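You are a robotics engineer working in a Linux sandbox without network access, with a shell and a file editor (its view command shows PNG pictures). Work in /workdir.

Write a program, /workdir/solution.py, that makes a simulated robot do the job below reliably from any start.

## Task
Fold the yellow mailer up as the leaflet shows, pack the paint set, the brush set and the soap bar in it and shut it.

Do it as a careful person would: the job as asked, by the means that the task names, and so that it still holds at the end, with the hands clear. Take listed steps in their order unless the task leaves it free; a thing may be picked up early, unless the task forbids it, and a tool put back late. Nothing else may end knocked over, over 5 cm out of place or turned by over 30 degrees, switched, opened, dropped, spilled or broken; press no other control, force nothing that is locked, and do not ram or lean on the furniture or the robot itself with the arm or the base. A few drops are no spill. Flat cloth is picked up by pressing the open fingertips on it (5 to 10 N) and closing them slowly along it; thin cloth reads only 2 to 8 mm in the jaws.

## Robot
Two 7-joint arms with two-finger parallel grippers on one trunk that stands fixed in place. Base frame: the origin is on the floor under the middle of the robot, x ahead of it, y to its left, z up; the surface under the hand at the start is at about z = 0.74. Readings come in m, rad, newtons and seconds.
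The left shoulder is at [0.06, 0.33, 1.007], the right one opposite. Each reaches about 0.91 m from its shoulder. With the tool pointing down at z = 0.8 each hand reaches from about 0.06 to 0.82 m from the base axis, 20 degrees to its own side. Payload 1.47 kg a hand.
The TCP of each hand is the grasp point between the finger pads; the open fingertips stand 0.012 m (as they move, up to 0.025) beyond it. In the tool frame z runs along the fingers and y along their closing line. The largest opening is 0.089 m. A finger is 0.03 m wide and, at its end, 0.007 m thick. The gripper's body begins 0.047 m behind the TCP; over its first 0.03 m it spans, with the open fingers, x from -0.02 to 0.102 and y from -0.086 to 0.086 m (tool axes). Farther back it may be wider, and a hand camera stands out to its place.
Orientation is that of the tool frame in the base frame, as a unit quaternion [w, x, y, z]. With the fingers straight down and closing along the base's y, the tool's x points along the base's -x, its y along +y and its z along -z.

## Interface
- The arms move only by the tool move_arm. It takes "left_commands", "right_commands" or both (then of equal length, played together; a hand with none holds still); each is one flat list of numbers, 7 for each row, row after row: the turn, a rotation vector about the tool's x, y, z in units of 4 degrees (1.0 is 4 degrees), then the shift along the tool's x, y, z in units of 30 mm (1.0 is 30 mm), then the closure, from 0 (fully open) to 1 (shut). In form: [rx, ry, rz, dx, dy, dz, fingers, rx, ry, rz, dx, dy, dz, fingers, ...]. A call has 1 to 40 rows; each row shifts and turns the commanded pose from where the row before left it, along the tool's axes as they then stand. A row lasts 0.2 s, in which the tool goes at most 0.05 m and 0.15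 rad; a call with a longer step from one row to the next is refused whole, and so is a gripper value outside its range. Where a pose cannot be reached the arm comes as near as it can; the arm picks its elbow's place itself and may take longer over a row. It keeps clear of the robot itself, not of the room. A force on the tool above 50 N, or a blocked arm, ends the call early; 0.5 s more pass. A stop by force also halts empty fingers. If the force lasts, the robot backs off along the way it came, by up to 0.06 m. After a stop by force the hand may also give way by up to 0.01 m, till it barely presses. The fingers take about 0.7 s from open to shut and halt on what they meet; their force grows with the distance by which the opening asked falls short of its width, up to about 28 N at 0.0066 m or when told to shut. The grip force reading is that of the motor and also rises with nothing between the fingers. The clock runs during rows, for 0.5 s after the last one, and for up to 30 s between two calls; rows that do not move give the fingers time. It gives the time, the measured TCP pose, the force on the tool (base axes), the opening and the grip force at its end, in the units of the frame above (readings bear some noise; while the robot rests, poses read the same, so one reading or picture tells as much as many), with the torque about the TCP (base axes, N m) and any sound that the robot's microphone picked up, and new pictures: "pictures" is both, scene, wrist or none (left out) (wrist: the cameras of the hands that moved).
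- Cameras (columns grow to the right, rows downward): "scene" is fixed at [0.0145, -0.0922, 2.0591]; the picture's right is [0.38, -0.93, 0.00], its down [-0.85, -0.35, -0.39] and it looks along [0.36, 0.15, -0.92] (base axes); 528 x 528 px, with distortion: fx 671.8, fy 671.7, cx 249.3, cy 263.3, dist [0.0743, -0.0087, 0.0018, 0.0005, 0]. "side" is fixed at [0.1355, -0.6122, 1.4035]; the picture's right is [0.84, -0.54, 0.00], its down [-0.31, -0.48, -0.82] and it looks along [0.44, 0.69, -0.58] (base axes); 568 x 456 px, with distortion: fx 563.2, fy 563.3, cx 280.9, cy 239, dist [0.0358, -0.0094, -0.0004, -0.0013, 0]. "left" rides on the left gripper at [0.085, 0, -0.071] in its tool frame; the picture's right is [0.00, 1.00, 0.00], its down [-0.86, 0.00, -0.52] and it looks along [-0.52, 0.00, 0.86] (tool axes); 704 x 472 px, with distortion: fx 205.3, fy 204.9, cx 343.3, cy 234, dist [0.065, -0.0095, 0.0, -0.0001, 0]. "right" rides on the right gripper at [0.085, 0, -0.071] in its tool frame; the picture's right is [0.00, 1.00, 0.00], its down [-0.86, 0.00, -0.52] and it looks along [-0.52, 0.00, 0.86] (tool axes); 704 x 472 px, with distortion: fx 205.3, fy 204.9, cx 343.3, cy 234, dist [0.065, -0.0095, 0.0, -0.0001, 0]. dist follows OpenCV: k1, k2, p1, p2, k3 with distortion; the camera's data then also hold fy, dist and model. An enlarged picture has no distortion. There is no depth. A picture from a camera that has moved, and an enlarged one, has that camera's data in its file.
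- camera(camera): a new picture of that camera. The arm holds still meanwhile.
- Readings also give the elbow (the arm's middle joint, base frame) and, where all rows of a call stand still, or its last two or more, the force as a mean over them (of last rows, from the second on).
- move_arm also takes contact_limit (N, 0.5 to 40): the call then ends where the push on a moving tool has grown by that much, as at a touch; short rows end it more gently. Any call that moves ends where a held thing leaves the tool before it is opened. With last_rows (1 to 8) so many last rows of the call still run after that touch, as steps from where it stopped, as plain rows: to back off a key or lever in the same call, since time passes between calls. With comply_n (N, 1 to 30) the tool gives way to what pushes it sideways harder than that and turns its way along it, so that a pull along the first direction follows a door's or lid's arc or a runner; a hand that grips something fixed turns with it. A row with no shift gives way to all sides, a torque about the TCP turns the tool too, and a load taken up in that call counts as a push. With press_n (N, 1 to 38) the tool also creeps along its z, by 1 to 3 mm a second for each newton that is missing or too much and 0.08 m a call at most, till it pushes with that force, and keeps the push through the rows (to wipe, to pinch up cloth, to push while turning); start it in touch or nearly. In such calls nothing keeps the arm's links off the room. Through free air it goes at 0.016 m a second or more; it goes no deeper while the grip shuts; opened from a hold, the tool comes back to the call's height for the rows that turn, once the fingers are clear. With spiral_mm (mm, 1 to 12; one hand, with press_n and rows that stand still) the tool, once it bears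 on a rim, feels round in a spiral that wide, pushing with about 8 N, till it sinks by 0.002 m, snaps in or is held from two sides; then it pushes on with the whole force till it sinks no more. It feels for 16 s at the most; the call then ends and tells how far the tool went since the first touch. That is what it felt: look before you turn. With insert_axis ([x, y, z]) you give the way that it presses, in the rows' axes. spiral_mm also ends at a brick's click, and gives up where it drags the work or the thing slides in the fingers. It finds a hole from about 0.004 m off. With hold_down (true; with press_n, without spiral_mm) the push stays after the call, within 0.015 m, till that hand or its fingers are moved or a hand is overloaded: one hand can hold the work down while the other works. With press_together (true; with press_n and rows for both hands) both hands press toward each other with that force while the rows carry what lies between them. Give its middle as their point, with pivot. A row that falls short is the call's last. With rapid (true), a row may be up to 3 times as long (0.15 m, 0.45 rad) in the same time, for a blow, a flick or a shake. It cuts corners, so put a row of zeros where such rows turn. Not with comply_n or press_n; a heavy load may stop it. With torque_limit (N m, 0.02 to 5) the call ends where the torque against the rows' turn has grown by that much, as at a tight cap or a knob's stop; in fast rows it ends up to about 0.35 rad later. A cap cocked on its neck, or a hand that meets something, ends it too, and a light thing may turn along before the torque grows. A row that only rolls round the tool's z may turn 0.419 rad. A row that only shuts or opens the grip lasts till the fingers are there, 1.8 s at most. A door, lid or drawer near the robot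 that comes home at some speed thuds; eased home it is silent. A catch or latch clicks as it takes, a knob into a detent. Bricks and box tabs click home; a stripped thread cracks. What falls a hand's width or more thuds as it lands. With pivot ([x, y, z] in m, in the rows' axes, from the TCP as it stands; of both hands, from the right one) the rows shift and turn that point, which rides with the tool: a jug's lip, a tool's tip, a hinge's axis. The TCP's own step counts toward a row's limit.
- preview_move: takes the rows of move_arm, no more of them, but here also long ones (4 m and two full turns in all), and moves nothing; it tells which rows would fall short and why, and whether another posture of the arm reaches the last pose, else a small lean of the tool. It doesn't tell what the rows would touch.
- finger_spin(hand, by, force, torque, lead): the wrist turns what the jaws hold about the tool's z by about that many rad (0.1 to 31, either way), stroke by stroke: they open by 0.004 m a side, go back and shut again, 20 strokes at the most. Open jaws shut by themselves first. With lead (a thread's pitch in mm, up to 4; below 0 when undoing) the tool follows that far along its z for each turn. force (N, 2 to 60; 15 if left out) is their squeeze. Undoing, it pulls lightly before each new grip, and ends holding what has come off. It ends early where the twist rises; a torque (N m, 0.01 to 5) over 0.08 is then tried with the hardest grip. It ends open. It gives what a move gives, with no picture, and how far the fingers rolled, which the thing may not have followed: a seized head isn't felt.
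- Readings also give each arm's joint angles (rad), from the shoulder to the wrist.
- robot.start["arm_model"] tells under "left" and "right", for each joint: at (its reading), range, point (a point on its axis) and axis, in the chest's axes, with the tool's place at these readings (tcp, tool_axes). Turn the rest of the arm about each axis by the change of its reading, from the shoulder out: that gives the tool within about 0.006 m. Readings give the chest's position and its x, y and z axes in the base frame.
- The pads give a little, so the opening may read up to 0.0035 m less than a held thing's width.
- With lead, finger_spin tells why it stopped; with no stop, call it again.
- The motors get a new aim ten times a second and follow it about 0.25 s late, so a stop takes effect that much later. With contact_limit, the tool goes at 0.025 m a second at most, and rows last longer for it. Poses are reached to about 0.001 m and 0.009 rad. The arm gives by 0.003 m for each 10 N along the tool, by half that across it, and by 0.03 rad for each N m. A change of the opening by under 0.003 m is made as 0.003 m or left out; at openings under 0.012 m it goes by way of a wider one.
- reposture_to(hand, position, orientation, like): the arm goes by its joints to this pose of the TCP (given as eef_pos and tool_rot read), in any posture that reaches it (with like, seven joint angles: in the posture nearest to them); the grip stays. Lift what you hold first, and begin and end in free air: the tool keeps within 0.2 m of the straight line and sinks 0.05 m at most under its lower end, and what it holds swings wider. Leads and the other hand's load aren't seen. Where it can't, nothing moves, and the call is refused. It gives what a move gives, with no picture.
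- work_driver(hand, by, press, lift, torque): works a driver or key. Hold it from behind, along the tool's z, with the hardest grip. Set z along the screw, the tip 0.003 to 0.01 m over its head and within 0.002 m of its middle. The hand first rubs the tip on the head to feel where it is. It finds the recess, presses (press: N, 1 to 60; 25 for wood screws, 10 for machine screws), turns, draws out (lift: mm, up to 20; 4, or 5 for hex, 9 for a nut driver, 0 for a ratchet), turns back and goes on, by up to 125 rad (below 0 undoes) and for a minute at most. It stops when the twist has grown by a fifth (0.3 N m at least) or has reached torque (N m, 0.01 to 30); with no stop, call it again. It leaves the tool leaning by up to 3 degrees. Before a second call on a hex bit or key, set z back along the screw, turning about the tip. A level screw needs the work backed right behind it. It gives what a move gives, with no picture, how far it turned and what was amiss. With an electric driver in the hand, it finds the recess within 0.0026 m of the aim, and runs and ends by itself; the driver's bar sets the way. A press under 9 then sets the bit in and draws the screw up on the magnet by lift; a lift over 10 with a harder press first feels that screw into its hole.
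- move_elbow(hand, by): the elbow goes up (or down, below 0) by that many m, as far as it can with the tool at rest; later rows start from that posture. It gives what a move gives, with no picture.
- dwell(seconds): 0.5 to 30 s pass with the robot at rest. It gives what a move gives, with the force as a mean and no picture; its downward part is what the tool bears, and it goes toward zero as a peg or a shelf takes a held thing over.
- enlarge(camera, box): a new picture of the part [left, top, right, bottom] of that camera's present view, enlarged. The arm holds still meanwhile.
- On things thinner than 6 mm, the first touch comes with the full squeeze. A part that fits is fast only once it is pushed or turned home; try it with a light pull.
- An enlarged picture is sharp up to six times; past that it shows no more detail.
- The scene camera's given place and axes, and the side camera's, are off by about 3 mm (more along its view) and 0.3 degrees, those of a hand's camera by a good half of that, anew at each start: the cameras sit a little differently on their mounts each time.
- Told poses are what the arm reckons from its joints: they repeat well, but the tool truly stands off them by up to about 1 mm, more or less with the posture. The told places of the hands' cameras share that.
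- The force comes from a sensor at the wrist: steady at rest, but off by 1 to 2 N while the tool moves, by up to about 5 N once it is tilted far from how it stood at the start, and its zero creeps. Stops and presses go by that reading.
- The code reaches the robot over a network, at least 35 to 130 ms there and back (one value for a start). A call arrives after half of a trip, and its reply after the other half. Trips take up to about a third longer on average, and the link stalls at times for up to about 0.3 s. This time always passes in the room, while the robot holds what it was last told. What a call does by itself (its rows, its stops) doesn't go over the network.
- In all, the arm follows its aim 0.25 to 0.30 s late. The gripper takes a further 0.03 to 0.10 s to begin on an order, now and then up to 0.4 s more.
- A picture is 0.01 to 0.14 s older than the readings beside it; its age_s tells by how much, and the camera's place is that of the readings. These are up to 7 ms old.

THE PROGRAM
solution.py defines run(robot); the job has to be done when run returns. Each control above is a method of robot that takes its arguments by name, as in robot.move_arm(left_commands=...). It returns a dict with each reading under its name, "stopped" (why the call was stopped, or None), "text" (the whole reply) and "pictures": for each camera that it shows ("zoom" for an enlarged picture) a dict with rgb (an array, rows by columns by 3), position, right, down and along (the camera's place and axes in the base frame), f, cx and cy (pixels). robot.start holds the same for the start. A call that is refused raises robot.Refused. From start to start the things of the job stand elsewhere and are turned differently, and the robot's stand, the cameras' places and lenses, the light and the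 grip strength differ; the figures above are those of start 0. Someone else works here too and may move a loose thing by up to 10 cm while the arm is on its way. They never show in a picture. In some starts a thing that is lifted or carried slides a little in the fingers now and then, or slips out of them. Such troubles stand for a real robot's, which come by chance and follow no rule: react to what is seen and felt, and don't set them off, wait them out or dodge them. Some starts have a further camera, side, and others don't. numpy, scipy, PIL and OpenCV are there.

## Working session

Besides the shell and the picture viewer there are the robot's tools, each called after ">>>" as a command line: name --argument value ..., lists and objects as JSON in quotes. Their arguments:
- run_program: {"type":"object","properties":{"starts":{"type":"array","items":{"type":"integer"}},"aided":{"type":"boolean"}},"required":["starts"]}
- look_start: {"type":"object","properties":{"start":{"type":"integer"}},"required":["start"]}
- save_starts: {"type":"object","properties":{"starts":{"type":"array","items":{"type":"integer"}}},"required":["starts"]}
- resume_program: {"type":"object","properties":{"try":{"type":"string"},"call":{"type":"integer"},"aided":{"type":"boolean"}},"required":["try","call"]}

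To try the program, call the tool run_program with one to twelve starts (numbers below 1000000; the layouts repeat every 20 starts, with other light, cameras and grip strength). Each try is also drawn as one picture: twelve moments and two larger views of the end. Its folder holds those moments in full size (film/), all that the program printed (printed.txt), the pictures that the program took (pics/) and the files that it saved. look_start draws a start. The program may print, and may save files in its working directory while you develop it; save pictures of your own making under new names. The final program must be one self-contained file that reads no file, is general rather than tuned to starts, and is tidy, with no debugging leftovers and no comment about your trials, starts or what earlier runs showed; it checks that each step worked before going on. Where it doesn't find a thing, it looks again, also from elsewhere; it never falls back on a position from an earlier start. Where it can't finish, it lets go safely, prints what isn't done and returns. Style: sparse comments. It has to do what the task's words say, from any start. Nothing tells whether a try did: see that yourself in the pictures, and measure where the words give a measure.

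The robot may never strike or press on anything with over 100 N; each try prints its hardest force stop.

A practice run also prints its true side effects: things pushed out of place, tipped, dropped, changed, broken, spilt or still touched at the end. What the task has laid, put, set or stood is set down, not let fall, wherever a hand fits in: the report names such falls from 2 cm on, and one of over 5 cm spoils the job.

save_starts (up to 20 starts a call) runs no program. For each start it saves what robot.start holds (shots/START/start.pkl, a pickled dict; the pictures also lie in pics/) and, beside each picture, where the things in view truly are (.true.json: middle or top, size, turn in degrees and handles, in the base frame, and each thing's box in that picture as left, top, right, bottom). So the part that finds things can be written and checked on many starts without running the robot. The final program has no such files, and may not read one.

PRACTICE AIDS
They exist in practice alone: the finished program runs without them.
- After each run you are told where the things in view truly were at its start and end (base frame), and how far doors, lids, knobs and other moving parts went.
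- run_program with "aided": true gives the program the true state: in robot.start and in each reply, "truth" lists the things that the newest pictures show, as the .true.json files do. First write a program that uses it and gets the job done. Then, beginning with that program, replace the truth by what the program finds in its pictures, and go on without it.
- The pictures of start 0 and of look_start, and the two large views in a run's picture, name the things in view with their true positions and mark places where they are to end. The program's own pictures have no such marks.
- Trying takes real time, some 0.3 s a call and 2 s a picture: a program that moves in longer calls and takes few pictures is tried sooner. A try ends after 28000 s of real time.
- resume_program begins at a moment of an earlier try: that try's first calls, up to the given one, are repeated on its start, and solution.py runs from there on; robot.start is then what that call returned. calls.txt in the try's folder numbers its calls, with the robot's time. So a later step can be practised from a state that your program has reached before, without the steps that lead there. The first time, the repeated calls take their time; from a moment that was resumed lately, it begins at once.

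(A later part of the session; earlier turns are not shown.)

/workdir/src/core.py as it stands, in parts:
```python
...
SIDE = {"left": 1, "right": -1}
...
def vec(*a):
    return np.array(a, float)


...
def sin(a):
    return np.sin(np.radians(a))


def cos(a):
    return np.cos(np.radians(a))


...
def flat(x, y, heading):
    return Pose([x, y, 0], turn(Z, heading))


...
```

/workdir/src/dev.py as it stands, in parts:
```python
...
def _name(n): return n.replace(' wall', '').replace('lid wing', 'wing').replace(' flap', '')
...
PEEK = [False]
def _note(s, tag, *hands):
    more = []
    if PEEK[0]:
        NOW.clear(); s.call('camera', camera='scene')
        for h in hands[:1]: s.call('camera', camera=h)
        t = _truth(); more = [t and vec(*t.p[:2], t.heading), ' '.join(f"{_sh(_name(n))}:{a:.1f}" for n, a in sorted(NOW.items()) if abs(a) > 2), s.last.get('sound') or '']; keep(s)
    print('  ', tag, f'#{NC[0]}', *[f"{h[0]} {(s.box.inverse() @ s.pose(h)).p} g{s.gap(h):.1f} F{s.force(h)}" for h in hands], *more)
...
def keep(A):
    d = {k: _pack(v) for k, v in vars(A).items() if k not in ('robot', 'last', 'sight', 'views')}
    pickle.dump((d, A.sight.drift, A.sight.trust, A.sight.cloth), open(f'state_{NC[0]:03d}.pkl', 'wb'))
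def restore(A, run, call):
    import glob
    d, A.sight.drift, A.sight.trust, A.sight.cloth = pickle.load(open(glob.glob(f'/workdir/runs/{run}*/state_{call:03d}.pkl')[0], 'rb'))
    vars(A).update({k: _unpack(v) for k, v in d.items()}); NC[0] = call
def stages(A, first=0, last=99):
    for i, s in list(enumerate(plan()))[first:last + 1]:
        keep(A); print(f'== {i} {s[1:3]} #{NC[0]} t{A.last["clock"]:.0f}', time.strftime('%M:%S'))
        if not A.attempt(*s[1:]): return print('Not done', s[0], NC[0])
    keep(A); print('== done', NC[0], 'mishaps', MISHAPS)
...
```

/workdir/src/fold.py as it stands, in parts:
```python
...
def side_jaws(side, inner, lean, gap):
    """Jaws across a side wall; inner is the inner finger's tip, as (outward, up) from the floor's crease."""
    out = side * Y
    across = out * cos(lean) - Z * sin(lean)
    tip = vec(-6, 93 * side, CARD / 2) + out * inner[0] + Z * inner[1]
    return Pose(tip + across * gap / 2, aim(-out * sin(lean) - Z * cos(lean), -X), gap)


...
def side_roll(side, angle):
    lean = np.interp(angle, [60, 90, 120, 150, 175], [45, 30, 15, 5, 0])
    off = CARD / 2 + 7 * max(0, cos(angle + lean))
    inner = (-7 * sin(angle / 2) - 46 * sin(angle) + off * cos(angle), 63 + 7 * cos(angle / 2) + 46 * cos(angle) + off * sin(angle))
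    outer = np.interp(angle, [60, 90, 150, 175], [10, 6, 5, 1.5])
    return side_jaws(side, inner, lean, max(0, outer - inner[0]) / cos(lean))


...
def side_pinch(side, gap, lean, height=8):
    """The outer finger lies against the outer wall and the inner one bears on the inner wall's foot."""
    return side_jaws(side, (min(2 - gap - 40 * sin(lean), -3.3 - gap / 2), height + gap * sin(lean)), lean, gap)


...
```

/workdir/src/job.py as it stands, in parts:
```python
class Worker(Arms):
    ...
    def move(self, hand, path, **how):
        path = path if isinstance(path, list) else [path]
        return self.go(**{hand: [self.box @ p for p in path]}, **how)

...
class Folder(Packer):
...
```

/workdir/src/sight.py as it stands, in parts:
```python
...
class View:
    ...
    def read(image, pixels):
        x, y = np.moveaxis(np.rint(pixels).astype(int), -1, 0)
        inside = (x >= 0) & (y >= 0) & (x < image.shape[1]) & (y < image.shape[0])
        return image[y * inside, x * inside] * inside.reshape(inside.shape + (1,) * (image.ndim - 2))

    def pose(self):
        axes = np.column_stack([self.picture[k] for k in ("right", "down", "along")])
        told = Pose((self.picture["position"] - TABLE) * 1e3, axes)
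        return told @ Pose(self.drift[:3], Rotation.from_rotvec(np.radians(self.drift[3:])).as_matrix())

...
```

```bash
cd /workdir && dev/log 052:9 | sed -n '/== 3/,$p' | cut -c1-240; for s in 2 12 13 17 19; do dev/log 052:$s | grep -E '####|low|pinched|swept|SOUND|seated|blocked|MISHAP|truly' | cut -c1-220; done
```

```text
== 3 ('fold_ears', ('left',)) #186 t404 42:28
   down soap bar #195 l [ 10.7 511.1   6.4] g39.9 F[-0.4 -0.4  1. ]
  look #202 0.96 [511.8  -1.6   0.2] err [ 0.8 -0.6  0.2]  back:78 front:79
  look #221 0.96 [521.9  -0.5   0.1] err [ 0.9 -0.5  0.1]  lbe:84/87 lfe:82
== 4 ('fold_ears', ('right',)) #221 t472 44:08
  look #225 0.94 [521.3  -0.6   0.2] err [ 0.3 -0.6  0.2]  back:72 front:80 lbe:84/87 lfe:82
  look #244 0.97 [522.5   0.4  -0.2] err [ 0.5 -0.6 -0.2]  lfe:82 rbe:83 rfe:82
== 5 ('roll_side', ('right',)) #244 t515 45:27
  look #248 0.94 [521.9   0.1  -0. ] err [-0.1 -0.9 -0. ]  back:72 front:80/84 lbe:83/87 lfe:82 rbe:83 rfe:82
  look #260 0.91 [522.1  -1.1  -0.2] err [ 0.1 -0.1 -0.2]  back:71 front:80/84 lbe:83/87 lfe:82 rbe:82 rfe:81
 #268 r q [-1.45  1.4   1.32  2.19 -0.68  0.83 -2.91]
   low #278 r [ -5.5 -82.1   9. ] g32.5 F[-0.4  0.1  3.4]
   pinched #279 r [ -5.7 -89.9   9.8] g9.2 F[ 0.3 -0.1  4.5]
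   swept #280 r [ -5.2 -92.8   4.4] g13.9 F[1.3 0.4 5.4]
   low #281 r [ -6.  -82.8   7.1] g32.5 F[ 1.1 -2.3  0. ]
   pinched #282 r [ -6.1 -88.1   8.3] g9.2 F[ 0.7  2.5 -0.4]
   swept #283 r [ -5.5 -92.2   4.3] g13.9 F[1.  0.1 5.1]
   low #284 r [ -6.3 -83.    7.5] g32.5 F[ 0.4 -1.6  0.3]
   pinched #285 r [ -6.2 -89.    8.2] g9.2 F[0.8 2.4 1.1]
   swept #286 r [ -5.3 -92.1   3.9] g14.5 F[ 0.4 -0.4  6.3]
roll side: the right wall's tabs don't catch
  MISHAP #288 l [524.9  92.5  46.5] g29.2 F[-0.1 -0.2  8. ] [ 0.5  0.4 -0.1  2.   0.   0.7  2. ] r [515.9 -89.5  82.7] g31.6 F[ 1.  -0.4 -0.4] [-0.6  0.7  1.2  2.  -0.8  1.1 -2.1]
   truly lbe:81 lfe:80 ri:101 rt:79 soap bar [519. 511.   9.] paint set [522. 411.   9.] brush set [ 580. -431.    8.]
 #298 reposture right [ 0.1 -0.3 -0.5  2.3  0.4  1.4  1.1]
  look #301 0.48 [522.1  -1.1  -0.2] err [-2.9  0.9 -0.2]  lbe:81/87 lfe:79/84 rfe:90/84 ri:100/-0 ro:90/28 rt:79/-0
roll side: the mailer isn't seen as it should be
  MISHAP #301 l [400.7 370.  265.5] g88.7 F[-0.5 -0.5  0.2] [ 0.2 -0.4 -0.6  2.3  0.4  1.4  1.1] r [ 400.  -370.5  265.1] g88.7 F[ 0.5  0.1 -0.6] [ 0.1 -0.3 -0.5  2.3  0.4  1.4  1.1]
   truly lbe:81 lfe:79 ri:100 rt:79 soap bar [519. 511.   9.] paint set [522. 411.   9.] brush set [ 580. -431.    8.]
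  look #309 0.49 [522.1  -1.1  -0.2] err [-2.9  0.9 -0.2]  lbe:81/87 lfe:79/84 rfe:90/84 ri:100/-0 ro:90/28 rt:79/-0
roll side: the mailer isn't seen as it should be
  MISHAP #309 l [400.7 370.1 265.5] g88.7 F[-0.1 -0.4  0. ] [ 0.2 -0.4 -0.6  2.3  0.4  1.4  1.1] r [ 400.2 -370.6  265.1] g88.7 F[ 0.5  0.  -0.6] [ 0.1 -0.3 -0.5  2.3  0.4  1.4  1.1]
   truly lbe:81 lfe:79 ri:100 rt:79 soap bar [519. 511.   9.] paint set [522. 411.   9.] brush set [ 580. -431.    8.]
  look #317 0.48 [522.1  -1.1  -0.2] err [-2.9  0.9 -0.2]  lbe:81/87 lfe:79/84 rfe:90/84 ri:100/-0 ro:90/28 rt:79/-0
roll side: the mailer isn't seen as it should be
  MISHAP #317 l [400.7 370.1 265.5] g88.7 F[-0.3 -0.4 -0.1] [ 0.2 -0.4 -0.6  2.3  0.4  1.4  1.1] r [ 400.2 -370.6  265.1] g88.7 F[ 0.5  0.2 -0.6] [ 0.1 -0.3 -0.5  2.3  0.4  1.4  1.1]
   truly lbe:81 lfe:79 ri:100 rt:79 soap bar [519. 511.   9.] paint set [522. 411.   9.] brush set [ 580. -431.    8.]
  look #325 0.49 [522.1  -1.1  -0.2] err [-2.9  0.9 -0.2]  lbe:81/87 lfe:79/84 rfe:90/84 ri:100/-0 ro:90/28 rt:79/-0
roll side: the mailer isn't seen as it should be
  MISHAP #325 l [400.7 370.1 265.5] g88.7 F[-0.4 -0.3  0. ] [ 0.2 -0.4 -0.6  2.3  0.4  1.4  1.1] r [ 400.2 -370.6  265.1] g88.7 F[ 0.4  0.  -0.5] [ 0.1 -0.3 -0.5  2.3  0.4  1.4  1.1]
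   truly lbe:81 lfe:79 ri:100 rt:79 soap bar [519. 511.   9.] paint set [522. 411.   9.] brush set [ 580. -431.    8.]
Not done roll the right wall over and lock it 330
#### runs/052_start2
   low #188 r [ -5.8 -81.3   9.4] g32.5 F[-1.   2.1  3. ]
   pinched #189 r [ -5.9 -89.4  10.3] g9.3 F[0.7 1.4 2.8]
 #190 SOUND heard: click, click
   swept #190 r [ -5.4 -92.7   3.9] g13.3 F[-0.9  0.9  6.5]
   seated #197 r [ -3.9 -87.4  65.5] g0.0 F[-7.9 -5.6 26.1]
   low #232 l [-5.6 83.6  9. ] g32.8 F[1.2 2.1 3.1]
   pinched #233 l [-5.8 91.3 10.3] g9.3 F[-0.3  5.   5.8]
 #234 SOUND heard: click, click
   swept #234 l [-5.3 93.   4.1] g13.9 F[-0.6  2.1  5.3]
   seated #241 l [-4.1 87.7 65.4] g0.0 F[-7.5  6.8 24.7]
#### runs/052_start12
 #95 t198 l [577.9 168.5  87.2] e[-0.7  0.8 11.5] a0.4 F[ 2.3  0.3 -1.9] g49.6 stopped in row 17 (left hand): the arm was blocked (hand on something outside); the commanded pose is now the 
raise back: stopped in row 17 (left hand): the arm was blocked (hand on something outside); the commanded pose is now the measured one
  MISHAP #95 l [577.9 168.5  87.2] g49.6 F[ 2.3  0.3 -1.9] [-0.2  1.1 -0.   1.4  1.3  1.9 -0.5] r [400.7 -41.2 207.4] g2.9 F[-0.8  0.  -0.4] [-1.4 -0.1  2.   2.   0.2  1.3  2.1]
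   truly front:70 soap bar [628. 465.   9.] paint set [507. 473.   9.] brush set [ 519. -410.    8.]
 #101 SOUND heard: thud
   low #216 r [ -6.2 -81.6   8.8] g32.5 F[-1.6  2.3  1.4]
   pinched #217 r [ -6.1 -89.7   9.7] g9.1 F[0.6 0.1 2.1]
 #218 SOUND heard: click, click
   swept #218 r [ -5.8 -92.4   4.3] g14.1 F[-0.4  0.9  5.6]
   seated #225 r [ -3.5 -88.1  65.7] g0.0 F[-7.7 -6.6 26.2]
   low #261 l [-5.9 83.4  9.3] g33.3 F[-0.9  1.6  2.5]
   pinched #262 l [-5.9 92.6  9.9] g9.1 F[-1.2  4.7  4.2]
 #263 SOUND heard: click, click
   swept #263 l [-5.3 94.1  3.9] g14.1 F[0.5 2.5 3.2]
   seated #271 l [-4.7 87.2 64.7] g0.0 F[-8.1  7.  25.9]
== done 399 mishaps ['#95 stopped in row 17 (left hand): the arm was blocked']
#### runs/052_start13
 #124 t252 l [532.5 172.   82.5] e[-0.3  1.2  6.8] a0.2 F[-0.3  0.2  0. ] g50.3 stopped in row 17 (left hand): the arm was blocked; the commanded pose is now the measured one
raise back: stopped in row 17 (left hand): the arm was blocked; the commanded pose is now the measured one
  MISHAP #124 l [532.5 172.   82.5] g50.3 F[-0.3  0.2  0. ] [-0.3  1.   0.   1.6  1.2  1.9 -0.6] r [356.3 -40.2 208.3] g3.0 F[ 0.5  0.3 -0.3] [-0.6 -0.2  1.2  2.1  0.3  1.3  2.1]
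   truly front:70 soap bar [595. 381.   9.] paint set [495. 432.   9.] brush set [ 524. -411.    8.]
 #128 SOUND heard: thud
   low #257 r [ -6.2 -81.8   9.1] g31.8 F[0.1 2.8 2.1]
   pinched #258 r [ -5.8 -89.4   9.8] g9.2 F[1.1 2.7 2.6]
 #259 SOUND heard: click, click
   swept #259 r [ -6.1 -92.7   3.8] g14.1 F[0.5 1.2 4.4]
   seated #265 r [ -3.5 -88.   65.3] g0.0 F[-7.3 -5.4 24.5]
   low #301 l [-5.5 83.   9.4] g33.3 F[-0.6  0.9  2.6]
   pinched #302 l [-5.4 91.7 10.2] g9.2 F[0.7 3.5 5.2]
 #303 SOUND heard: click, click
   swept #303 l [-5.9 92.9  4.5] g14.1 F[-0.9  2.2  5.6]
   seated #309 l [-3.4 88.3 66. ] g0.0 F[-7.9  6.9 24.4]
== done 438 mishaps ['#124 stopped in row 17 (left hand): the arm was blocked']
#### runs/052_start17
   low #228 r [ -5.5 -82.    8.8] g33.6 F[0.2 0.8 0.6]
   pinched #229 r [ -5.8 -89.6   9.7] g9.2 F[ 1.3 -0.6  3. ]
 #230 SOUND heard: click, click
   swept #230 r [ -5.5 -92.5   4.4] g14.0 F[0.6 0.4 6. ]
   seated #236 r [ -3.6 -87.3  65.7] g0.0 F[-6.5 -4.9 24. ]
   low #271 l [-5.7 82.2  8.6] g32.4 F[-0.5  0.   2.9]
   pinched #272 l [-5.7 90.3  9.5] g9.2 F[1.  1.3 2.5]
 #273 SOUND heard: click, click
   swept #273 l [-6.3 92.7  4.1] g13.6 F[-0.5  0.2  4.7]
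   seated #280 l [-3.7 88.6 65.2] g0.0 F[-6.1  7.1 24.3]
#### runs/052_start19
   low #218 r [ -6.3 -82.1   8.6] g32.4 F[-0.3  1.3  2. ]
   pinched #219 r [ -6.4 -90.1   9.7] g9.3 F[0.5 0.5 2.5]
   swept #220 r [ -5.8 -91.8   4.7] g12.3 F[-0.2  0.3  5.4]
 #221 SOUND heard: click, click
   low #221 r [ -5.6 -82.7   7.8] g31.5 F[ 0.2 -0.7  0.4]
   pinched #222 r [ -6.  -89.5   8.9] g9.3 F[0.4 2.5 0.3]
   swept #223 r [ -5.9 -92.7   4.1] g14.1 F[0.6 1.1 5.8]
   seated #229 r [ -3.8 -87.6  65.5] g0.0 F[-8.2 -5.9 24.9]
   low #265 l [-6.3 82.6  8.8] g32.4 F[1.1 0.4 1.9]
   pinched #266 l [-6.  90.6 10.1] g9.3 F[0.7 2.5 3. ]
 #267 SOUND heard: click, click
   swept #267 l [-5.8 92.7  4.6] g13.5 F[-0.2  0.1  6. ]
   seated #275 l [-3.9 88.1 66. ] g0.0 F[-7.5  5.8 26. ]
  MISHAP #348 l [400.  369.3 262.2] g87.3 F[-0.4  0.1 -0.1] [-0.3 -0.3 -0.2  2.3  0.5  1.5  1. ] r [ 399.6 -369.9  264.9] g88.8 F[ 0.2 -0.2 -0.1] [ 0.  -0.3 -0.4  2.3  0.4  1.4  1. ]
   truly li:86 lt:93 soap bar [512. -43.  12.] paint set [523. 511.   9.] brush set [ 522. -411.    8.]
  MISHAP #378 l [400.2 368.6 261.9] g87.6 F[-0.4  0.   0. ] [-0.3 -0.3 -0.2  2.3  0.5  1.5  1. ] r [ 399.7 -369.5  265. ] g88.8 F[ 0.2 -0.5 -0.4] [ 0.  -0.3 -0.5  2.3  0.4  1.4  1.1]
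   truly li:86 lt:93 soap bar [512. -43.  12.] paint set [523. 511.   9.] brush set [ 522. -411.    8.]
  MISHAP #436 l [400.6 371.  263. ] g86.4 F[-0.3  0.4  0.3] [-0.3 -0.3 -0.2  2.2  0.5  1.5  1. ] r [ 399.9 -369.5  265. ] g88.8 F[ 0.3 -0.8  0. ] [ 0.  -0.3 -0.4  2.3  0.4  1.4  1.1]
   truly li:86 lt:93 soap bar [512. -43.  12.] paint set [523. 511.   9.] brush set [ 522. -411.    8.]
  MISHAP #494 l [399.9 370.1 265.2] g88.5 F[-0.2  0.2  0. ] [-0.3 -0.3 -0.2  2.2  0.5  1.5  1. ] r [ 399.9 -369.5  265. ] g88.8 F[ 0.4 -0.8  0.1] [ 0.  -0.3 -0.4  2.3  0.4  1.4  1.1]
   truly li:86 lt:93 soap bar [512. -43.  12.] paint set [523. 511.   9.] brush set [ 522. -411.    8.]
```

```bash
cd /workdir
grep -n "tilt" runs/041*/solution.py | head; sed -n '/def trial/,$p' runs/042*/solution.py; cat runs/042*/printed.txt | cut -c1-230 | tail -20; cat runs/043*/printed.txt | cut -c1-230 | tail -20; cat runs/044*/printed.txt | cut -c1-230 | tail -30
```

```text
306:    The hand is tilted toward the robot, so that its palm comes down on the wall before the fingers reach the floor."""
1072:        print(f'  look #{NC[0]} {s.sight.share:.2f} {vec(*b.p[:2], b.heading)}', *([] if t is None else ['err', vec(*(b.p - t.p)[:2], wrap(b.heading - t.heading)), 'tilt %d' % TR['yellow mailer']['tilt'] if TR['yellow mailer']['tilt'] else '', _angles(s.folds)]))
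def trial(A):
    restore(A,'041_start0',171); PEEK[0]=True
    self=A; hand='right'; side, holder = SIDE[hand], OTHER[hand]
    self.move(hand, side_pinch(side, 25, 19), speed=30)
    self.move(hand, [side_jaws(side, (-15,19), -3, 20), side_jaws(side, (-7,19), -7, 14)], speed=20, rest=3)
    self.note('leaned', hand, holder)
    for h in (14,10,6,2):
        self.move(hand, side_jaws(side, (-7,h), -7, 14), speed=20, rest=1)
        self.note(f'h{h}', hand)
    self.press(hand,34); self.note('34', hand)
    self.move(hand, side_jaws(side, (-12,19), -3, 30), speed=30, rest=1)
    self.note('open', hand)
   leaned #175 r [ 11.8 -86.3  34. ] g24.8 F[0.4 4.9 5.2] l [ 2.6 94.2 46.5] g28.6 F[-0.9 -0.1  8.6] [472.  -4.   0.] front:90.0 lbe:82.2 lfe:80.4 lo:2.1 rbe:90.0 rfe:90.0 ri:70.7 ro:90.4 rt:91.1 
   h14 #178 r [ 11.8 -87.1  30. ] g25.2 F[-0.5  1.2  8.5] [472.  -5.   0.] front:90.0 lbe:81.8 lfe:79.9 rbe:93.4 rfe:93.3 ri:72.1 ro:90.5 rt:90.0 
   h10 #181 r [ 12.2 -87.8  27.7] g25.2 F[-1.  -0.4 11.7] [472.  -5.   0.] front:90.0 lbe:81.1 lfe:79.2 rbe:94.2 rfe:94.0 ri:73.3 ro:90.5 rt:89.1 
 #182 t371 r [483.1 -87.9  27.7] e[ 0.2  3.  12.1] a3.0 F[-4.5 -6.2 20.4] g25.2 
   h6 #184 r [ 12.3 -87.8  27.7] g25.2 F[-4.5 -6.2 20.4] [472.  -5.   0.] front:90.0 lbe:81.1 lfe:79.2 rbe:94.2 rfe:94.0 ri:74.1 ro:90.5 rt:88.5 
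   h2 #187 r [ 12.3 -87.9  27.7] g25.5 F[-4.2 -7.6 27.9] [472.  -4.   0.] front:90.0 lbe:81.1 lfe:79.2 rbe:94.2 rfe:94.0 ri:74.9 ro:90.5 rt:87.9 
   34 #190 r [ 12.5 -87.9  27.4] g25.5 F[-5.2 -8.4 32.4] [472.  -4.   0.] front:90.0 lbe:81.1 lfe:79.2 rbe:94.2 rfe:94.0 ri:75.7 ro:90.5 rt:87.4 
   open #193 r [ 12.3 -95.5  28.5] g29.9 F[-0.3  2.4 -0.8] [473.  -9.   1.] front:90.6 lbe:77.8 lfe:75.5 rbe:89.5 rfe:89.5 ri:76.9 ro:89.0 rt:87.9 
   leaned #186 r [ -5.8 -93.1  12.8] g15.0 F[-0.3  1.1 -0.5] l [ 3.  93.5 46.1] g27.9 F[-1.4  0.3  9.8] [473.  -1.   0.] back:91.2 front:91.2 lbe:84.9 lfe:83.8 rfe:89.6 ri:102.6 ro:89.8 rt:77.4 
   h7 #189 r [ -6.3 -93.1   9. ] g15.0 F[0.3 0.9 0.8] [473.  -1.   0.] back:91.2 front:91.2 lbe:84.9 lfe:83.7 ri:100.5 ro:89.7 rt:79.6 
 #190 SOUND heard: click, click
   h3 #192 r [ -6.6 -93.1   4.7] g14.3 F[-0.2  0.4  0.6] [473.  -1.   0.] back:91.2 front:91.2 lbe:84.9 lfe:83.7 ri:99.7 ro:89.7 rt:80.4 
   h-1 #195 r [ -6.3 -92.4   4.2] g15.0 F[-2.5 -0.5  7.1] [473.  -1.   0.] back:91.2 front:91.2 lbe:84.9 lfe:83.7 ri:99.4 ro:89.7 rt:80.4 
   h-5 #198 r [ -6.2 -91.3   3.3] g15.6 F[-5.6 -2.5 14. ] [473.  -1.   0.] back:91.2 front:91.2 lbe:84.8 lfe:83.6 ri:99.3 ro:90.4 rt:80.5 
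   open #201 r [ -6.2 -88.   13.5] g29.9 F[-0.2  0.2 -0.1] [473.  -1.   0.] back:91.2 front:91.2 lbe:84.8 lfe:83.7 ri:98.7 ro:89.6 rt:80.6 
== 6 ('roll_side', 'right') #136 t310 35:55
  look #140 0.91 [470.    0.6   0.1] err [-1.   0.6  0.1]  back:72 front:80 lbe:83/87 lfe:82 rbe:84 rfe:83
  look #152 0.89 [470.7   0.2   0. ] err [-0.3  1.2  0. ]  back:71 front:80 lbe:83/87 lfe:82 rbe:83 rfe:82
   low #171 r [ -6.2 -82.6   8.6] g32.3 F[-2.1  1.7  4.8] l [ 2.5 93.8 46.5] g28.6 F[-0.4 -0.6  8. ] [472.  -1.   0.] back:91.2 front:91.0 lbe:84.0 lfe:82.7 rbe:89.6 rfe:89.6 ri:61.9 ro:89.7 rt:98.2 
   pinched #174 r [ -5.7 -90.3   9. ] g9.2 F[ 0.  -1.   3.5] l [ 2.3 94.1 46.3] g27.9 F[-1.   0.1  8.5] [473.   0.   0.] back:91.2 front:91.3 lbe:84.1 lfe:83.2 rbe:89.6 rfe:89.6 ri:110.5 ro:90.0 rt:69.6 
   leaned #177 r [ -5.9 -92.5   8.8] g14.3 F[-0.5  1.1 -0.6] [473.  -1.   0.] back:91.1 front:91.3 lbe:83.8 lfe:82.8 rbe:89.6 rfe:89.6 ri:109.6 ro:89.9 rt:69.2 
   down #180 r [ -5.3 -92.5   4.5] g15.0 F[ 0.  -0.6  4.8] [473.  -1.   0.] back:91.1 front:91.3 lbe:83.8 lfe:82.7 rbe:89.6 rfe:89.6 ri:109.4 ro:89.9 rt:69.2 
   seated #188 r [ -4.4 -87.3  67. ] g0.0 F[-8.8 -7.9 30.2] [473.   0.   0.] back:83.2 front:83.1 lbe:82.5 lfe:80.6 rbe:90.7 rfe:91.3 ri:106.9 ro:90.5 rt:69.4 
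  look #195 0.95 [472.9   0.3   0. ] err [-0.1  0.3  0. ]  lbe:82/87 lfe:81/84 ri:106/90 rt:70/90
== 7 ('roll_side', 'left') #195 t394 37:48
  look #199 0.86 [472.9  -0.1   0. ] err [-0.1 -0.1  0. ]  back:83 front:83/88 lfe:81/84 ri:106/90 rt:70/90
  look #211 0.89 [470.1   0.9   0.3] err [ 0.1 -0.1  0.3]  back:83 lfe:82 ri:106/90 rt:70/90
   low #224 l [-6.4 83.9  7.3] g31.6 F[-0.8 -1.1  1. ] r [ -5.4 -36.4   5.4] g31.3 F[-4.8 -3.4 16.2] [471.   2.   0.] front:86.4 lbe:89.6 lfe:89.6 li:74.1 lo:89.9 lt:87.7 rbe:89.5 rfe:89.5 ri:105.8 ro:89.6 rt:69.9 
   pinched #227 l [-5.9 91.7  8. ] g9.2 F[-0.5  4.9  0.6] r [ -5.  -36.6   5.5] g31.3 F[-4.3 -3.7 15.7] [471.   2.   0.] front:86.3 lbe:89.7 lfe:89.7 li:110.3 lo:90.1 lt:69.7 rbe:89.5 rfe:89.5 ri:105.8 ro:89.6 rt:69.9 
   leaned #230 l [-6.4 93.2  9.2] g15.0 F[ 0.8  1.3 -0.3] [471.   2.   0.] front:86.2 lbe:89.6 lfe:89.6 li:108.0 lo:89.9 lt:71.1 rbe:89.5 rfe:89.5 ri:105.8 ro:89.6 rt:69.9 
   down #233 l [-6.9 93.2  4.1] g14.3 F[-0.1  1.5  4.5] [471.   2.   0.] front:86.2 lbe:89.8 lfe:89.8 li:106.8 lo:90.2 lt:72.2 rbe:89.5 rfe:89.5 ri:105.7 ro:89.6 rt:69.9 
 #236 t448 r [462.9 -46.9  54.3] e[ -0.4   0.9 -11.4] a0.2 F[-0.5  0.  -0.4] g29.9 stopped in row 3 (right hand): the held thing left the tool; the commanded pose is now the measured one
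   seated #244 l [-3.7 88.8 22.8] g0.0 F[-0.9  1.2  5. ] [470. -20.   4.] back:83.4 front:83.4 lbe:89.8 lfe:89.9 li:106.6 lo:90.3 lt:72.5 rbe:83.6 rfe:82.7 ri:62.9 ro:51.2 
  look #252 0.83 [470.5 -19.6   4.2] err [0.5 0.4 0.2]  li:107/90 lt:72/90 rbe:84/90 rfe:83/90 ri:63/90 ro:51/89 rt:51/90
== 8 ('pack', 'soap bar') #252 t475 39:38
  look #263 0.84 [469.9 -20.3   4.2] err [-0.1 -0.3  0.2]  back:83 front:83/87 li:107/90 lt:72/90 rfe:83/90
 #267 t503 l [465.7 -52.4  22.3] e[ 1.4  0.6 13.4] a0.6 F[-0.4 -0.1 -0.2] g40.1 stopped in row 2 (left hand): the force on the tool changed by as much as was asked; the commanded pose now li
TROUBLE #267 the soap bar doesn't go all the way down [ 1.1  0.6 -0.4  1.9  0.3  0.8 -2.5] [-0.  -0.3 -0.4  2.3  0.4  1.4  1. ]
back:83 front:84 li:107 lt:72 rbe:83 rfe:82 ri:65 ro:48 rt:50
```

```bash
cd /workdir && python3 - <<'E'
s=open('src/dev.py').read()
s=s.replace("s.last.get('sound') or '']; keep(s)","_tab(hands[0]) if hands else '']; keep(s)")
s=s.replace("def _note(","""def _tab(hand):
    N = {_name(n): a for n, a in NOW.items()}
    if not all(f'{hand} {p}' in N for p in ('outer', 'top', 'inner')): return ''
    a = np.cumsum([N[f'{hand} {p}'] for p in ('outer', 'top', 'inner')]); L = vec(63, 7, 63.8)
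    return f'TAB v{93 + L @ cos(a):.1f} z{1.3 + L @ sin(a):.1f}'
def _note(""")
open('src/dev.py','w').write(s)
E
./mk <<'E'
def lock(self, hand):
    side = SIDE[hand]; PEEK[0] = True
    self.note('145', hand)
    self.move(hand, side_roll(side, 155), speed=40); self.note('155', hand)
    self.move(hand, side_pinch(side, 33, -5), speed=40); self.note("low", hand)
    self.move(hand, [side_pinch(side, *s) for s in ((29, -4), (25, -2), (21, -1))], rest=1); self.note('21', hand)
    self.move(hand, [side_pinch(side, *s) for s in ((17, 0), (13, 0))], rest=2); self.note('13', hand)
    self.move(hand, [side_pinch(side, *s) for s in ((8, 0), (0, 0))], rest=3); self.note("pinched", hand)
    for height, lean in ((8, -6), (7, -8), (5, -11), (3, -9), (0, -6)):
        self.move(hand, side_jaws(side, (-7, height), lean, 14), spin=3, rest=1); self.note(f'h{height} l{lean}', hand)
    raise SystemExit
Folder.lock_tabs = lock
def trial(A):
    restore(A, '052_start18', 131)
    try: stages(A, 5, 5)
    except SystemExit: pass
E
```

```text
(no output)
```

>>> resume_program --try "052_start18" --call 131 --aided true

```text
start 18: the program ran to its end; ended at 366 s after 66 calls; force stops 0; side effects: kit box is still touched; kit box left front ear is still touched; kit box left back ear is still touched; kit box right side is still touched; kit box right inner is still touched; kit box left dust is still touched; picture: runs/053_start18/film.png
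truly, at the start (base frame, m): yellow mailer middle [0.354, 0.093, 0.741], turned -93.0 degrees; paint set middle [0.39, 0.465, 0.749], turned 149.0 degrees; yellow mailer inside top [0.358, 0.093, 0.743], turned -93.0 degrees; brush set middle [0.336, -0.245, 0.748], turned -72.0 degrees; soap bar middle [0.651, 0.383, 0.749], turned 110.0 degrees; yellow mailer right back ear middle [0.44, -0.028, 0.741], turned to 0.0 degrees (shut 90.0, open 0.0); yellow mailer left inner wall middle [0.363, 0.287, 0.741], turned to 0.0 degrees (shut 90.0, open 0.0); yellow mailer right lid wing middle [0.534, -0.021, 0.741], turned to 0.0 degrees (shut 90.0, open 0.0); yellow mailer left wall top middle [0.362, 0.253, 0.741], turned to 0.0 degrees (shut 90.0, open 0.0); yellow mailer right outer wall middle [0.348, -0.032, 0.741], turned to 0.0 degrees (shut 90.0, open 0.0); yellow mailer back wall middle [0.447, 0.089, 0.741], turned to -0.0 degrees (shut 90.0, open 0.0); yellow mailer right wall top middle [0.346, -0.066, 0.741], turned to 0.0 degrees (shut 90.0, open 0.0); yellow mailer left outer wall middle [0.36, 0.218, 0.741], turned to 0.0 degrees (shut 90.0, open 0.0); yellow mailer lid middle [0.538, 0.084, 0.741], turned to -0.0 degrees (shut 90.0, open 0.0); yellow mailer right inner wall middle [0.344, -0.101, 0.741], turned to 0.0 degrees (shut 90.0, open 0.0); yellow mailer left back ear middle [0.451, 0.206, 0.741], turned to 0.0 degrees (shut 90.0, open 0.0)
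truly, at the end (base frame, m): yellow mailer middle [0.521, -0.001, 0.741], turned -90.0 degrees; paint set middle [0.39, 0.465, 0.749], turned 149.0 degrees; yellow mailer inside top [0.525, -0.001, 0.743], turned -90.0 degrees; brush set middle [0.524, -0.41, 0.748], turned 0.0 degrees; soap bar middle [0.651, 0.383, 0.749], turned 110.0 degrees; yellow mailer right outer wall middle [0.521, -0.094, 0.773], turned to 89.7 degrees (shut 90.0, open 0.0); yellow mailer right inner wall middle [0.521, -0.087, 0.775], turned to 99.6 degrees (shut 90.0, open 0.0); yellow mailer right front ear middle [0.488, -0.091, 0.771], turned to 89.6 degrees (shut 90.0, open 0.0); yellow mailer right wall top middle [0.521, -0.091, 0.805], turned to 80.0 degrees (shut 90.0, open 0.0); yellow mailer right back ear middle [0.555, -0.091, 0.772], turned to 89.6 degrees (shut 90.0, open 0.0); yellow mailer left back ear middle [0.555, 0.091, 0.772], turned to 86.0 degrees (shut 90.0, open 0.0); yellow mailer left front ear middle [0.488, 0.092, 0.771], turned to 83.8 degrees (shut 90.0, open 0.0); yellow mailer left outer wall middle [0.521, 0.124, 0.742], turned to 0.2 degrees (shut 90.0, open 0.0); yellow mailer left lid wing middle [0.587, 0.105, 0.865], turned to -0.7 degrees (shut 90.0, open 0.0); yellow mailer left wall top middle [0.521, 0.159, 0.742], turned to -0.1 degrees (shut 90.0, open 0.0); yellow mailer front wall middle [0.46, -0.001, 0.773], turned to 90.9 degrees (shut 90.0, open 0.0)
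truly, parts that move: yellow mailer right back ear turns from 90 (shut) to 0 (open) degrees: 0 at the start, -1.3 to 151 on the way, 89.6 at the end; yellow mailer left inner wall turns from 90 (shut) to 0 (open) degrees: 0 at the start, 0 to 0.1 on the way, 0 at the end; yellow mailer right lid wing turns from 90 (shut) to 0 (open) degrees: 0 at the start, 0 to 0.1 on the way, 0.1 at the end; yellow mailer left wall top turns from 90 (shut) to 0 (open) degrees: 0 at the start, -0.1 to 0 on the way, -0.1 at the end; yellow mailer right outer wall turns from 90 (shut) to 0 (open) degrees: 0 at the start, 0 to 92.5 on the way, 89.7 at the end; yellow mailer back wall turns from 90 (shut) to 0 (open) degrees: -0 at the start, -0 to 136.1 on the way, 71.3 at the end; yellow mailer right wall top turns from 90 (shut) to 0 (open) degrees: 0 at the start, -0.1 to 98.9 on the way, 80 at the end; yellow mailer left outer wall turns from 90 (shut) to 0 (open) degrees: 0 at the start, 0 to 0.5 on the way, 0.2 at the end
```

```bash
cd /workdir && dev/log | cut -c1-250
```

```text
#### runs/053_start18
== 5 ('roll_side', ('right',)) #131 t292 15:24
  look #135 0.91 [520.5   0.5   0.3] err [-0.5 -0.5  0.3]  back:72 front:80/84 lbe:84 lfe:82 rbe:83 rfe:83
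  look #147 0.86 [520.2  -0.2  -0.1] err [ 0.2  0.8 -0.1]  back:71 front:80/84 lbe:84/87 lfe:82 rbe:82/86 rfe:82
 #155 r q [-1.45  1.4   1.31  2.2  -0.69  0.82 -2.9 ]
   145 #166 r [ -6.6 -78.6  27.2] g39.6 F[-0.3  2.5  0.7] [521.  -1.   0.] front:90.5 lbe:85.5 lfe:83.3 rbe:89.8 rfe:89.8 ri:41.8 ro:90.3 rt:98.9 TAB v45.6 z13.6
   155 #169 r [ -6.6 -81.8  23.8] g32.0 F[-0.9  1.9  1.9] [521.  -1.   0.] front:90.6 lbe:85.5 lfe:83.3 rbe:89.8 rfe:89.8 ri:52.7 ro:90.2 rt:98.9 TAB v55.7 z7.0
   low #172 r [ -5.9 -82.2   9.3] g32.8 F[-0.5  1.1  3.4] [521.  -1.   0.] front:90.6 lbe:85.6 lfe:83.4 rbe:89.6 rfe:89.6 ri:61.1 ro:90.0 rt:98.5 TAB v63.8 z3.5
   21 #175 r [ -5.7 -85.6   9.9] g20.4 F[-0.6  0.3  3.3] [521.  -1.   0.] front:90.8 lbe:85.7 lfe:83.5 rbe:89.6 rfe:89.6 ri:92.6 ro:89.9 rt:76.6 TAB v74.2 z3.3
   13 #178 r [ -5.4 -88.5  10.1] g13.2 F[0.  1.1 3.5] [521.   0.   0.] front:91.2 lbe:85.9 lfe:83.7 rbe:89.6 rfe:89.6 ri:106.1 ro:89.7 rt:69.8 TAB v81.9 z3.1
   pinched #181 r [ -5.5 -90.2   9.8] g9.2 F[0.1 0.7 3.9] [521.   0.   0.] front:91.3 lbe:86.1 lfe:84.1 rbe:89.6 rfe:89.6 ri:110.7 ro:90.0 rt:69.4 TAB v86.6 z3.0
   h8 l-6 #184 r [ -6.4 -92.9   9.7] g14.0 F[0.1 1.8 0.3] [521.   0.   0.] front:91.2 lbe:86.1 lfe:84.1 rbe:89.6 rfe:89.6 ri:103.2 ro:89.8 rt:77.0 TAB v86.4 z2.1
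   h7 l-8 #187 r [ -6.3 -93.2   9.8] g14.4 F[0.3 2.1 0.1] [521.   0.   0.] front:91.2 lbe:86.1 lfe:84.1 rbe:89.6 rfe:89.6 ri:102.1 ro:89.8 rt:78.2 TAB v86.5 z2.0
 #188 SOUND heard: click, click
   h5 l-11 #190 r [ -6.3 -93.4   9.1] g15.9 F[-1.1 -1.   5. ] [521.   0.   0.] front:91.2 lbe:86.1 lfe:84.0 rbe:90.0 rfe:90.0 ri:100.8 ro:90.4 rt:79.5 TAB v86.4 z1.7
   h3 l-9 #193 r [ -5.6 -93.1   7.5] g14.9 F[-0.9  0.5  4.7] [521.   0.   0.] front:91.2 lbe:86.0 lfe:84.0 rbe:90.0 rfe:90.0 ri:100.8 ro:90.4 rt:79.5 TAB v86.4 z1.7
 #194 t365 r [514.1 -92.6   4.4] e[-0.1  0.8  2.3] a0.8 F[0.1 0.7 0.9] g14.4 stopped in row 4 (right hand): the held thing left the tool; the commanded pose is now the measured one
   h0 l-6 #197 r [ -5.9 -92.3   4.1] g14.0 F[-0.8  0.8  4. ] [521.  -1.   0.] front:90.9 lbe:86.0 lfe:83.8 rbe:89.6 rfe:89.6 ri:99.6 ro:89.7 rt:80.0 TAB v85.7 z1.8
```

```bash
cd /workdir && ./mk <<'E'
def trial(A):
    restore(A, '053_start18', 181); PEEK[0] = True
    self = A; hand = 'right'; side = -1
    for height in (12, 8, 5, 2, -1, -4):
        self.move(hand, side_jaws(side, (-8, height), -2, 12.5), speed=20, rest=2); self.note(f'h{height}', hand)
E
```

```text
(no output)
```

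>>> resume_program --try "053_start18" --call 181 --aided true

```text
start 18: the program ran to its end; ended at 365 s after 18 calls; force stops 0; side effects: kit box is still touched; kit box left front ear is still touched; kit box left back ear is still touched; kit box right side is still touched; kit box right inner is still touched; picture: runs/054_start18/film.png
truly, at the start (base frame, m): yellow mailer middle [0.354, 0.093, 0.741], turned -93.0 degrees; paint set middle [0.39, 0.465, 0.749], turned 149.0 degrees; yellow mailer inside top [0.358, 0.093, 0.743], turned -93.0 degrees; brush set middle [0.336, -0.245, 0.748], turned -72.0 degrees; soap bar middle [0.651, 0.383, 0.749], turned 110.0 degrees; yellow mailer right back ear middle [0.44, -0.028, 0.741], turned to 0.0 degrees (shut 90.0, open 0.0); yellow mailer left inner wall middle [0.363, 0.287, 0.741], turned to 0.0 degrees (shut 90.0, open 0.0); yellow mailer right lid wing middle [0.534, -0.021, 0.741], turned to 0.0 degrees (shut 90.0, open 0.0); yellow mailer left wall top middle [0.362, 0.253, 0.741], turned to 0.0 degrees (shut 90.0, open 0.0); yellow mailer right outer wall middle [0.348, -0.032, 0.741], turned to 0.0 degrees (shut 90.0, open 0.0); yellow mailer back wall middle [0.447, 0.089, 0.741], turned to -0.0 degrees (shut 90.0, open 0.0); yellow mailer right wall top middle [0.346, -0.066, 0.741], turned to 0.0 degrees (shut 90.0, open 0.0); yellow mailer left outer wall middle [0.36, 0.218, 0.741], turned to 0.0 degrees (shut 90.0, open 0.0); yellow mailer lid middle [0.538, 0.084, 0.741], turned to -0.0 degrees (shut 90.0, open 0.0); yellow mailer right inner wall middle [0.344, -0.101, 0.741], turned to 0.0 degrees (shut 90.0, open 0.0); yellow mailer left back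 ear middle [0.451, 0.206, 0.741], turned to 0.0 degrees (shut 90.0, open 0.0)
truly, at the end (base frame, m): yellow mailer middle [0.522, 0.0, 0.741], turned -90.0 degrees; paint set middle [0.39, 0.465, 0.749], turned 149.0 degrees; yellow mailer inside top [0.526, 0.0, 0.743], turned -90.0 degrees; brush set middle [0.524, -0.41, 0.748], turned 0.0 degrees; soap bar middle [0.651, 0.383, 0.749], turned 110.0 degrees; yellow mailer right inner wall middle [0.521, -0.086, 0.774], turned to 96.7 degrees (shut 90.0, open 0.0); yellow mailer right outer wall middle [0.521, -0.093, 0.773], turned to 89.8 degrees (shut 90.0, open 0.0); yellow mailer right front ear middle [0.488, -0.09, 0.771], turned to 89.6 degrees (shut 90.0, open 0.0); yellow mailer right wall top middle [0.521, -0.09, 0.805], turned to 83.0 degrees (shut 90.0, open 0.0); yellow mailer right back ear middle [0.556, -0.09, 0.772], turned to 89.6 degrees (shut 90.0, open 0.0); yellow mailer left back ear middle [0.556, 0.092, 0.772], turned to 85.8 degrees (shut 90.0, open 0.0); yellow mailer left front ear middle [0.488, 0.093, 0.771], turned to 83.4 degrees (shut 90.0, open 0.0); yellow mailer left outer wall middle [0.522, 0.125, 0.742], turned to 0.2 degrees (shut 90.0, open 0.0); yellow mailer left lid wing middle [0.587, 0.105, 0.865], turned to -0.2 degrees (shut 90.0, open 0.0); yellow mailer left wall top middle [0.522, 0.16, 0.742], turned to -0.1 degrees (shut 90.0, open 0.0); yellow mailer front wall middle [0.461, 0.0, 0.773], turned to 90.9 degrees (shut 90.0, open 0.0)
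truly, parts that move: yellow mailer right back ear turns from 90 (shut) to 0 (open) degrees: 0 at the start, 0 to 103.1 on the way, 89.6 at the end; yellow mailer left inner wall turns from 90 (shut) to 0 (open) degrees: 0 at the start, 0 to 0 on the way, 0 at the end; yellow mailer right lid wing turns from 90 (shut) to 0 (open) degrees: 0 at the start, 0 to 0.1 on the way, 0.1 at the end; yellow mailer left wall top turns from 90 (shut) to 0 (open) degrees: 0 at the start, -0.1 to 0 on the way, -0.1 at the end; yellow mailer right outer wall turns from 90 (shut) to 0 (open) degrees: 0 at the start, 0 to 92.6 on the way, 89.8 at the end; yellow mailer back wall turns from 90 (shut) to 0 (open) degrees: -0 at the start, -0 to 72.4 on the way, 71.3 at the end; yellow mailer right wall top turns from 90 (shut) to 0 (open) degrees: 0 at the start, 0 to 98.4 on the way, 83 at the end; yellow mailer left outer wall turns from 90 (shut) to 0 (open) degrees: 0 at the start, 0 to 0.3 on the way, 0.2 at the end
```

```bash
cd /workdir && dev/log | cut -c1-250
```

```text
#### runs/054_start18
   h12 #184 r [ -7.1 -90.5  13.7] g12.8 F[-0.1  1.7  0.1] [522.   0.   0.] front:90.9 lbe:85.9 lfe:83.5 rbe:89.5 rfe:89.6 ri:97.6 ro:89.6 rt:81.7 TAB v85.3 z1.6
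   h8 #187 r [ -7.3 -90.7   9.5] g12.8 F[-0.1  1.5  0.1] [522.   0.   0.] front:90.9 lbe:85.9 lfe:83.5 rbe:89.5 rfe:89.6 ri:97.3 ro:89.6 rt:82.0 TAB v85.3 z1.5
   h5 #190 r [ -6.7 -91.4   6.9] g12.8 F[0.6 2.1 1. ] [522.   0.   0.] front:90.9 lbe:85.8 lfe:83.5 rbe:89.5 rfe:89.6 ri:97.1 ro:89.6 rt:82.8 TAB v85.9 z1.4
   h2 #193 r [ -7.1 -91.    3.7] g12.8 F[-0.4  1.5  0.6] [522.   0.   0.] front:90.9 lbe:85.8 lfe:83.5 rbe:89.5 rfe:89.6 ri:96.8 ro:89.6 rt:83.0 TAB v85.8 z1.4
   h-1 #196 r [ -6.7 -90.3   3.2] g12.4 F[-1.8  0.4  5.3] [522.   0.   0.] front:90.9 lbe:85.8 lfe:83.5 rbe:89.5 rfe:89.6 ri:96.8 ro:89.6 rt:83.0 TAB v85.8 z1.4
   h-4 #199 r [ -6.9 -88.9   2.6] g13.2 F[-3.9  0.4 10.8] [522.   0.   0.] front:90.9 lbe:85.8 lfe:83.4 rbe:89.6 rfe:89.6 ri:96.7 ro:89.8 rt:83.0 TAB v85.7 z1.4
```

```bash
cd /workdir && ./mk <<'E'
def trial(A):
    restore(A, '052_start18', 131); PEEK[0] = True; NC[0] = 166
    self = A; hand = 'right'; side = -1; A.box = flat(520.5, 0.3, 0); A.aimed['right'] = A.box @ side_pinch(side, 0, 0); A.aimed['left'] = A.pose('left')
    self.note('pinched', hand, 'left')
    for height, lean in ((8, -6), (5, -11), (0, -6)):
        self.move(hand, side_jaws(side, (-7, height), lean, 14), spin=3); self.note(f'h{height} l{lean}', hand)
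    for height, lean in ((4, -2), (4, -9), (3, -2), (3, -9)):
        self.move(hand, side_jaws(side, (-7, height), lean, 14), spin=3); self.note(f'h{height} l{lean}', hand)
E
```

```text
(no output)
```

>>> resume_program --try "052_start18" --call 166 --aided true

```text
start 18: the program ran to its end; ended at 373 s after 24 calls; force stops 0; side effects: kit box is still touched; kit box left front ear is still touched; kit box left back ear is still touched; kit box right side is still touched; kit box right inner is still touched; kit box left dust is still touched; picture: runs/055_start18/film.png
truly, at the start (base frame, m): yellow mailer middle [0.354, 0.093, 0.741], turned -93.0 degrees; paint set middle [0.39, 0.465, 0.749], turned 149.0 degrees; yellow mailer inside top [0.358, 0.093, 0.743], turned -93.0 degrees; brush set middle [0.336, -0.245, 0.748], turned -72.0 degrees; soap bar middle [0.651, 0.383, 0.749], turned 110.0 degrees; yellow mailer right back ear middle [0.44, -0.028, 0.741], turned to 0.0 degrees (shut 90.0, open 0.0); yellow mailer left inner wall middle [0.363, 0.287, 0.741], turned to 0.0 degrees (shut 90.0, open 0.0); yellow mailer right lid wing middle [0.534, -0.021, 0.741], turned to 0.0 degrees (shut 90.0, open 0.0); yellow mailer left wall top middle [0.362, 0.253, 0.741], turned to 0.0 degrees (shut 90.0, open 0.0); yellow mailer right outer wall middle [0.348, -0.032, 0.741], turned to 0.0 degrees (shut 90.0, open 0.0); yellow mailer back wall middle [0.447, 0.089, 0.741], turned to -0.0 degrees (shut 90.0, open 0.0); yellow mailer right wall top middle [0.346, -0.066, 0.741], turned to 0.0 degrees (shut 90.0, open 0.0); yellow mailer left outer wall middle [0.36, 0.218, 0.741], turned to 0.0 degrees (shut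 90.0, open 0.0); yellow mailer lid middle [0.538, 0.084, 0.741], turned to -0.0 degrees (shut 90.0, open 0.0); yellow mailer right inner wall middle [0.344, -0.101, 0.741], turned to 0.0 degrees (shut 90.0, open 0.0); yellow mailer left back ear middle [0.451, 0.206, 0.741], turned to 0.0 degrees (shut 90.0, open 0.0)
truly, at the end (base frame, m): yellow mailer middle [0.522, 0.001, 0.742], turned -90.0 degrees; paint set middle [0.39, 0.465, 0.749], turned 149.0 degrees; yellow mailer inside top [0.526, 0.001, 0.743], turned -90.0 degrees; brush set middle [0.524, -0.41, 0.748], turned 0.0 degrees; soap bar middle [0.651, 0.383, 0.749], turned 110.0 degrees; yellow mailer right inner wall middle [0.522, -0.085, 0.774], turned to 97.5 degrees (shut 90.0, open 0.0); yellow mailer right outer wall middle [0.522, -0.093, 0.773], turned to 90.4 degrees (shut 90.0, open 0.0); yellow mailer right front ear middle [0.489, -0.089, 0.771], turned to 90.0 degrees (shut 90.0, open 0.0); yellow mailer right wall top middle [0.522, -0.089, 0.805], turned to 82.0 degrees (shut 90.0, open 0.0); yellow mailer right back ear middle [0.556, -0.089, 0.772], turned to 90.0 degrees (shut 90.0, open 0.0); yellow mailer left back ear middle [0.557, 0.092, 0.772], turned to 86.9 degrees (shut 90.0, open 0.0); yellow mailer left front ear middle [0.489, 0.093, 0.771], turned to 84.3 degrees (shut 90.0, open 0.0); yellow mailer left outer wall middle [0.523, 0.126, 0.742], turned to 0.2 degrees (shut 90.0, open 0.0); yellow mailer left lid wing middle [0.588, 0.106, 0.865], turned to -1.1 degrees (shut 90.0, open 0.0); yellow mailer left wall top middle [0.523, 0.16, 0.742], turned to -0.1 degrees (shut 90.0, open 0.0); yellow mailer front wall middle [0.461, 0.001, 0.773], turned to 90.7 degrees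 (shut 90.0, open 0.0)
truly, parts that move: yellow mailer right back ear turns from 90 (shut) to 0 (open) degrees: 0 at the start, 0 to 103.8 on the way, 90 at the end; yellow mailer left inner wall turns from 90 (shut) to 0 (open) degrees: 0 at the start, 0 to 0 on the way, 0 at the end; yellow mailer right lid wing turns from 90 (shut) to 0 (open) degrees: 0 at the start, 0 to 0.1 on the way, 0.1 at the end; yellow mailer left wall top turns from 90 (shut) to 0 (open) degrees: 0 at the start, -0.1 to 0 on the way, -0.1 at the end; yellow mailer right outer wall turns from 90 (shut) to 0 (open) degrees: 0 at the start, 0 to 92.9 on the way, 90.4 at the end; yellow mailer back wall turns from 90 (shut) to 0 (open) degrees: -0 at the start, -0 to 72.4 on the way, 71.5 at the end; yellow mailer right wall top turns from 90 (shut) to 0 (open) degrees: 0 at the start, 0 to 98.5 on the way, 82 at the end; yellow mailer left outer wall turns from 90 (shut) to 0 (open) degrees: 0 at the start, 0 to 0.3 on the way, 0.2 at the end
```

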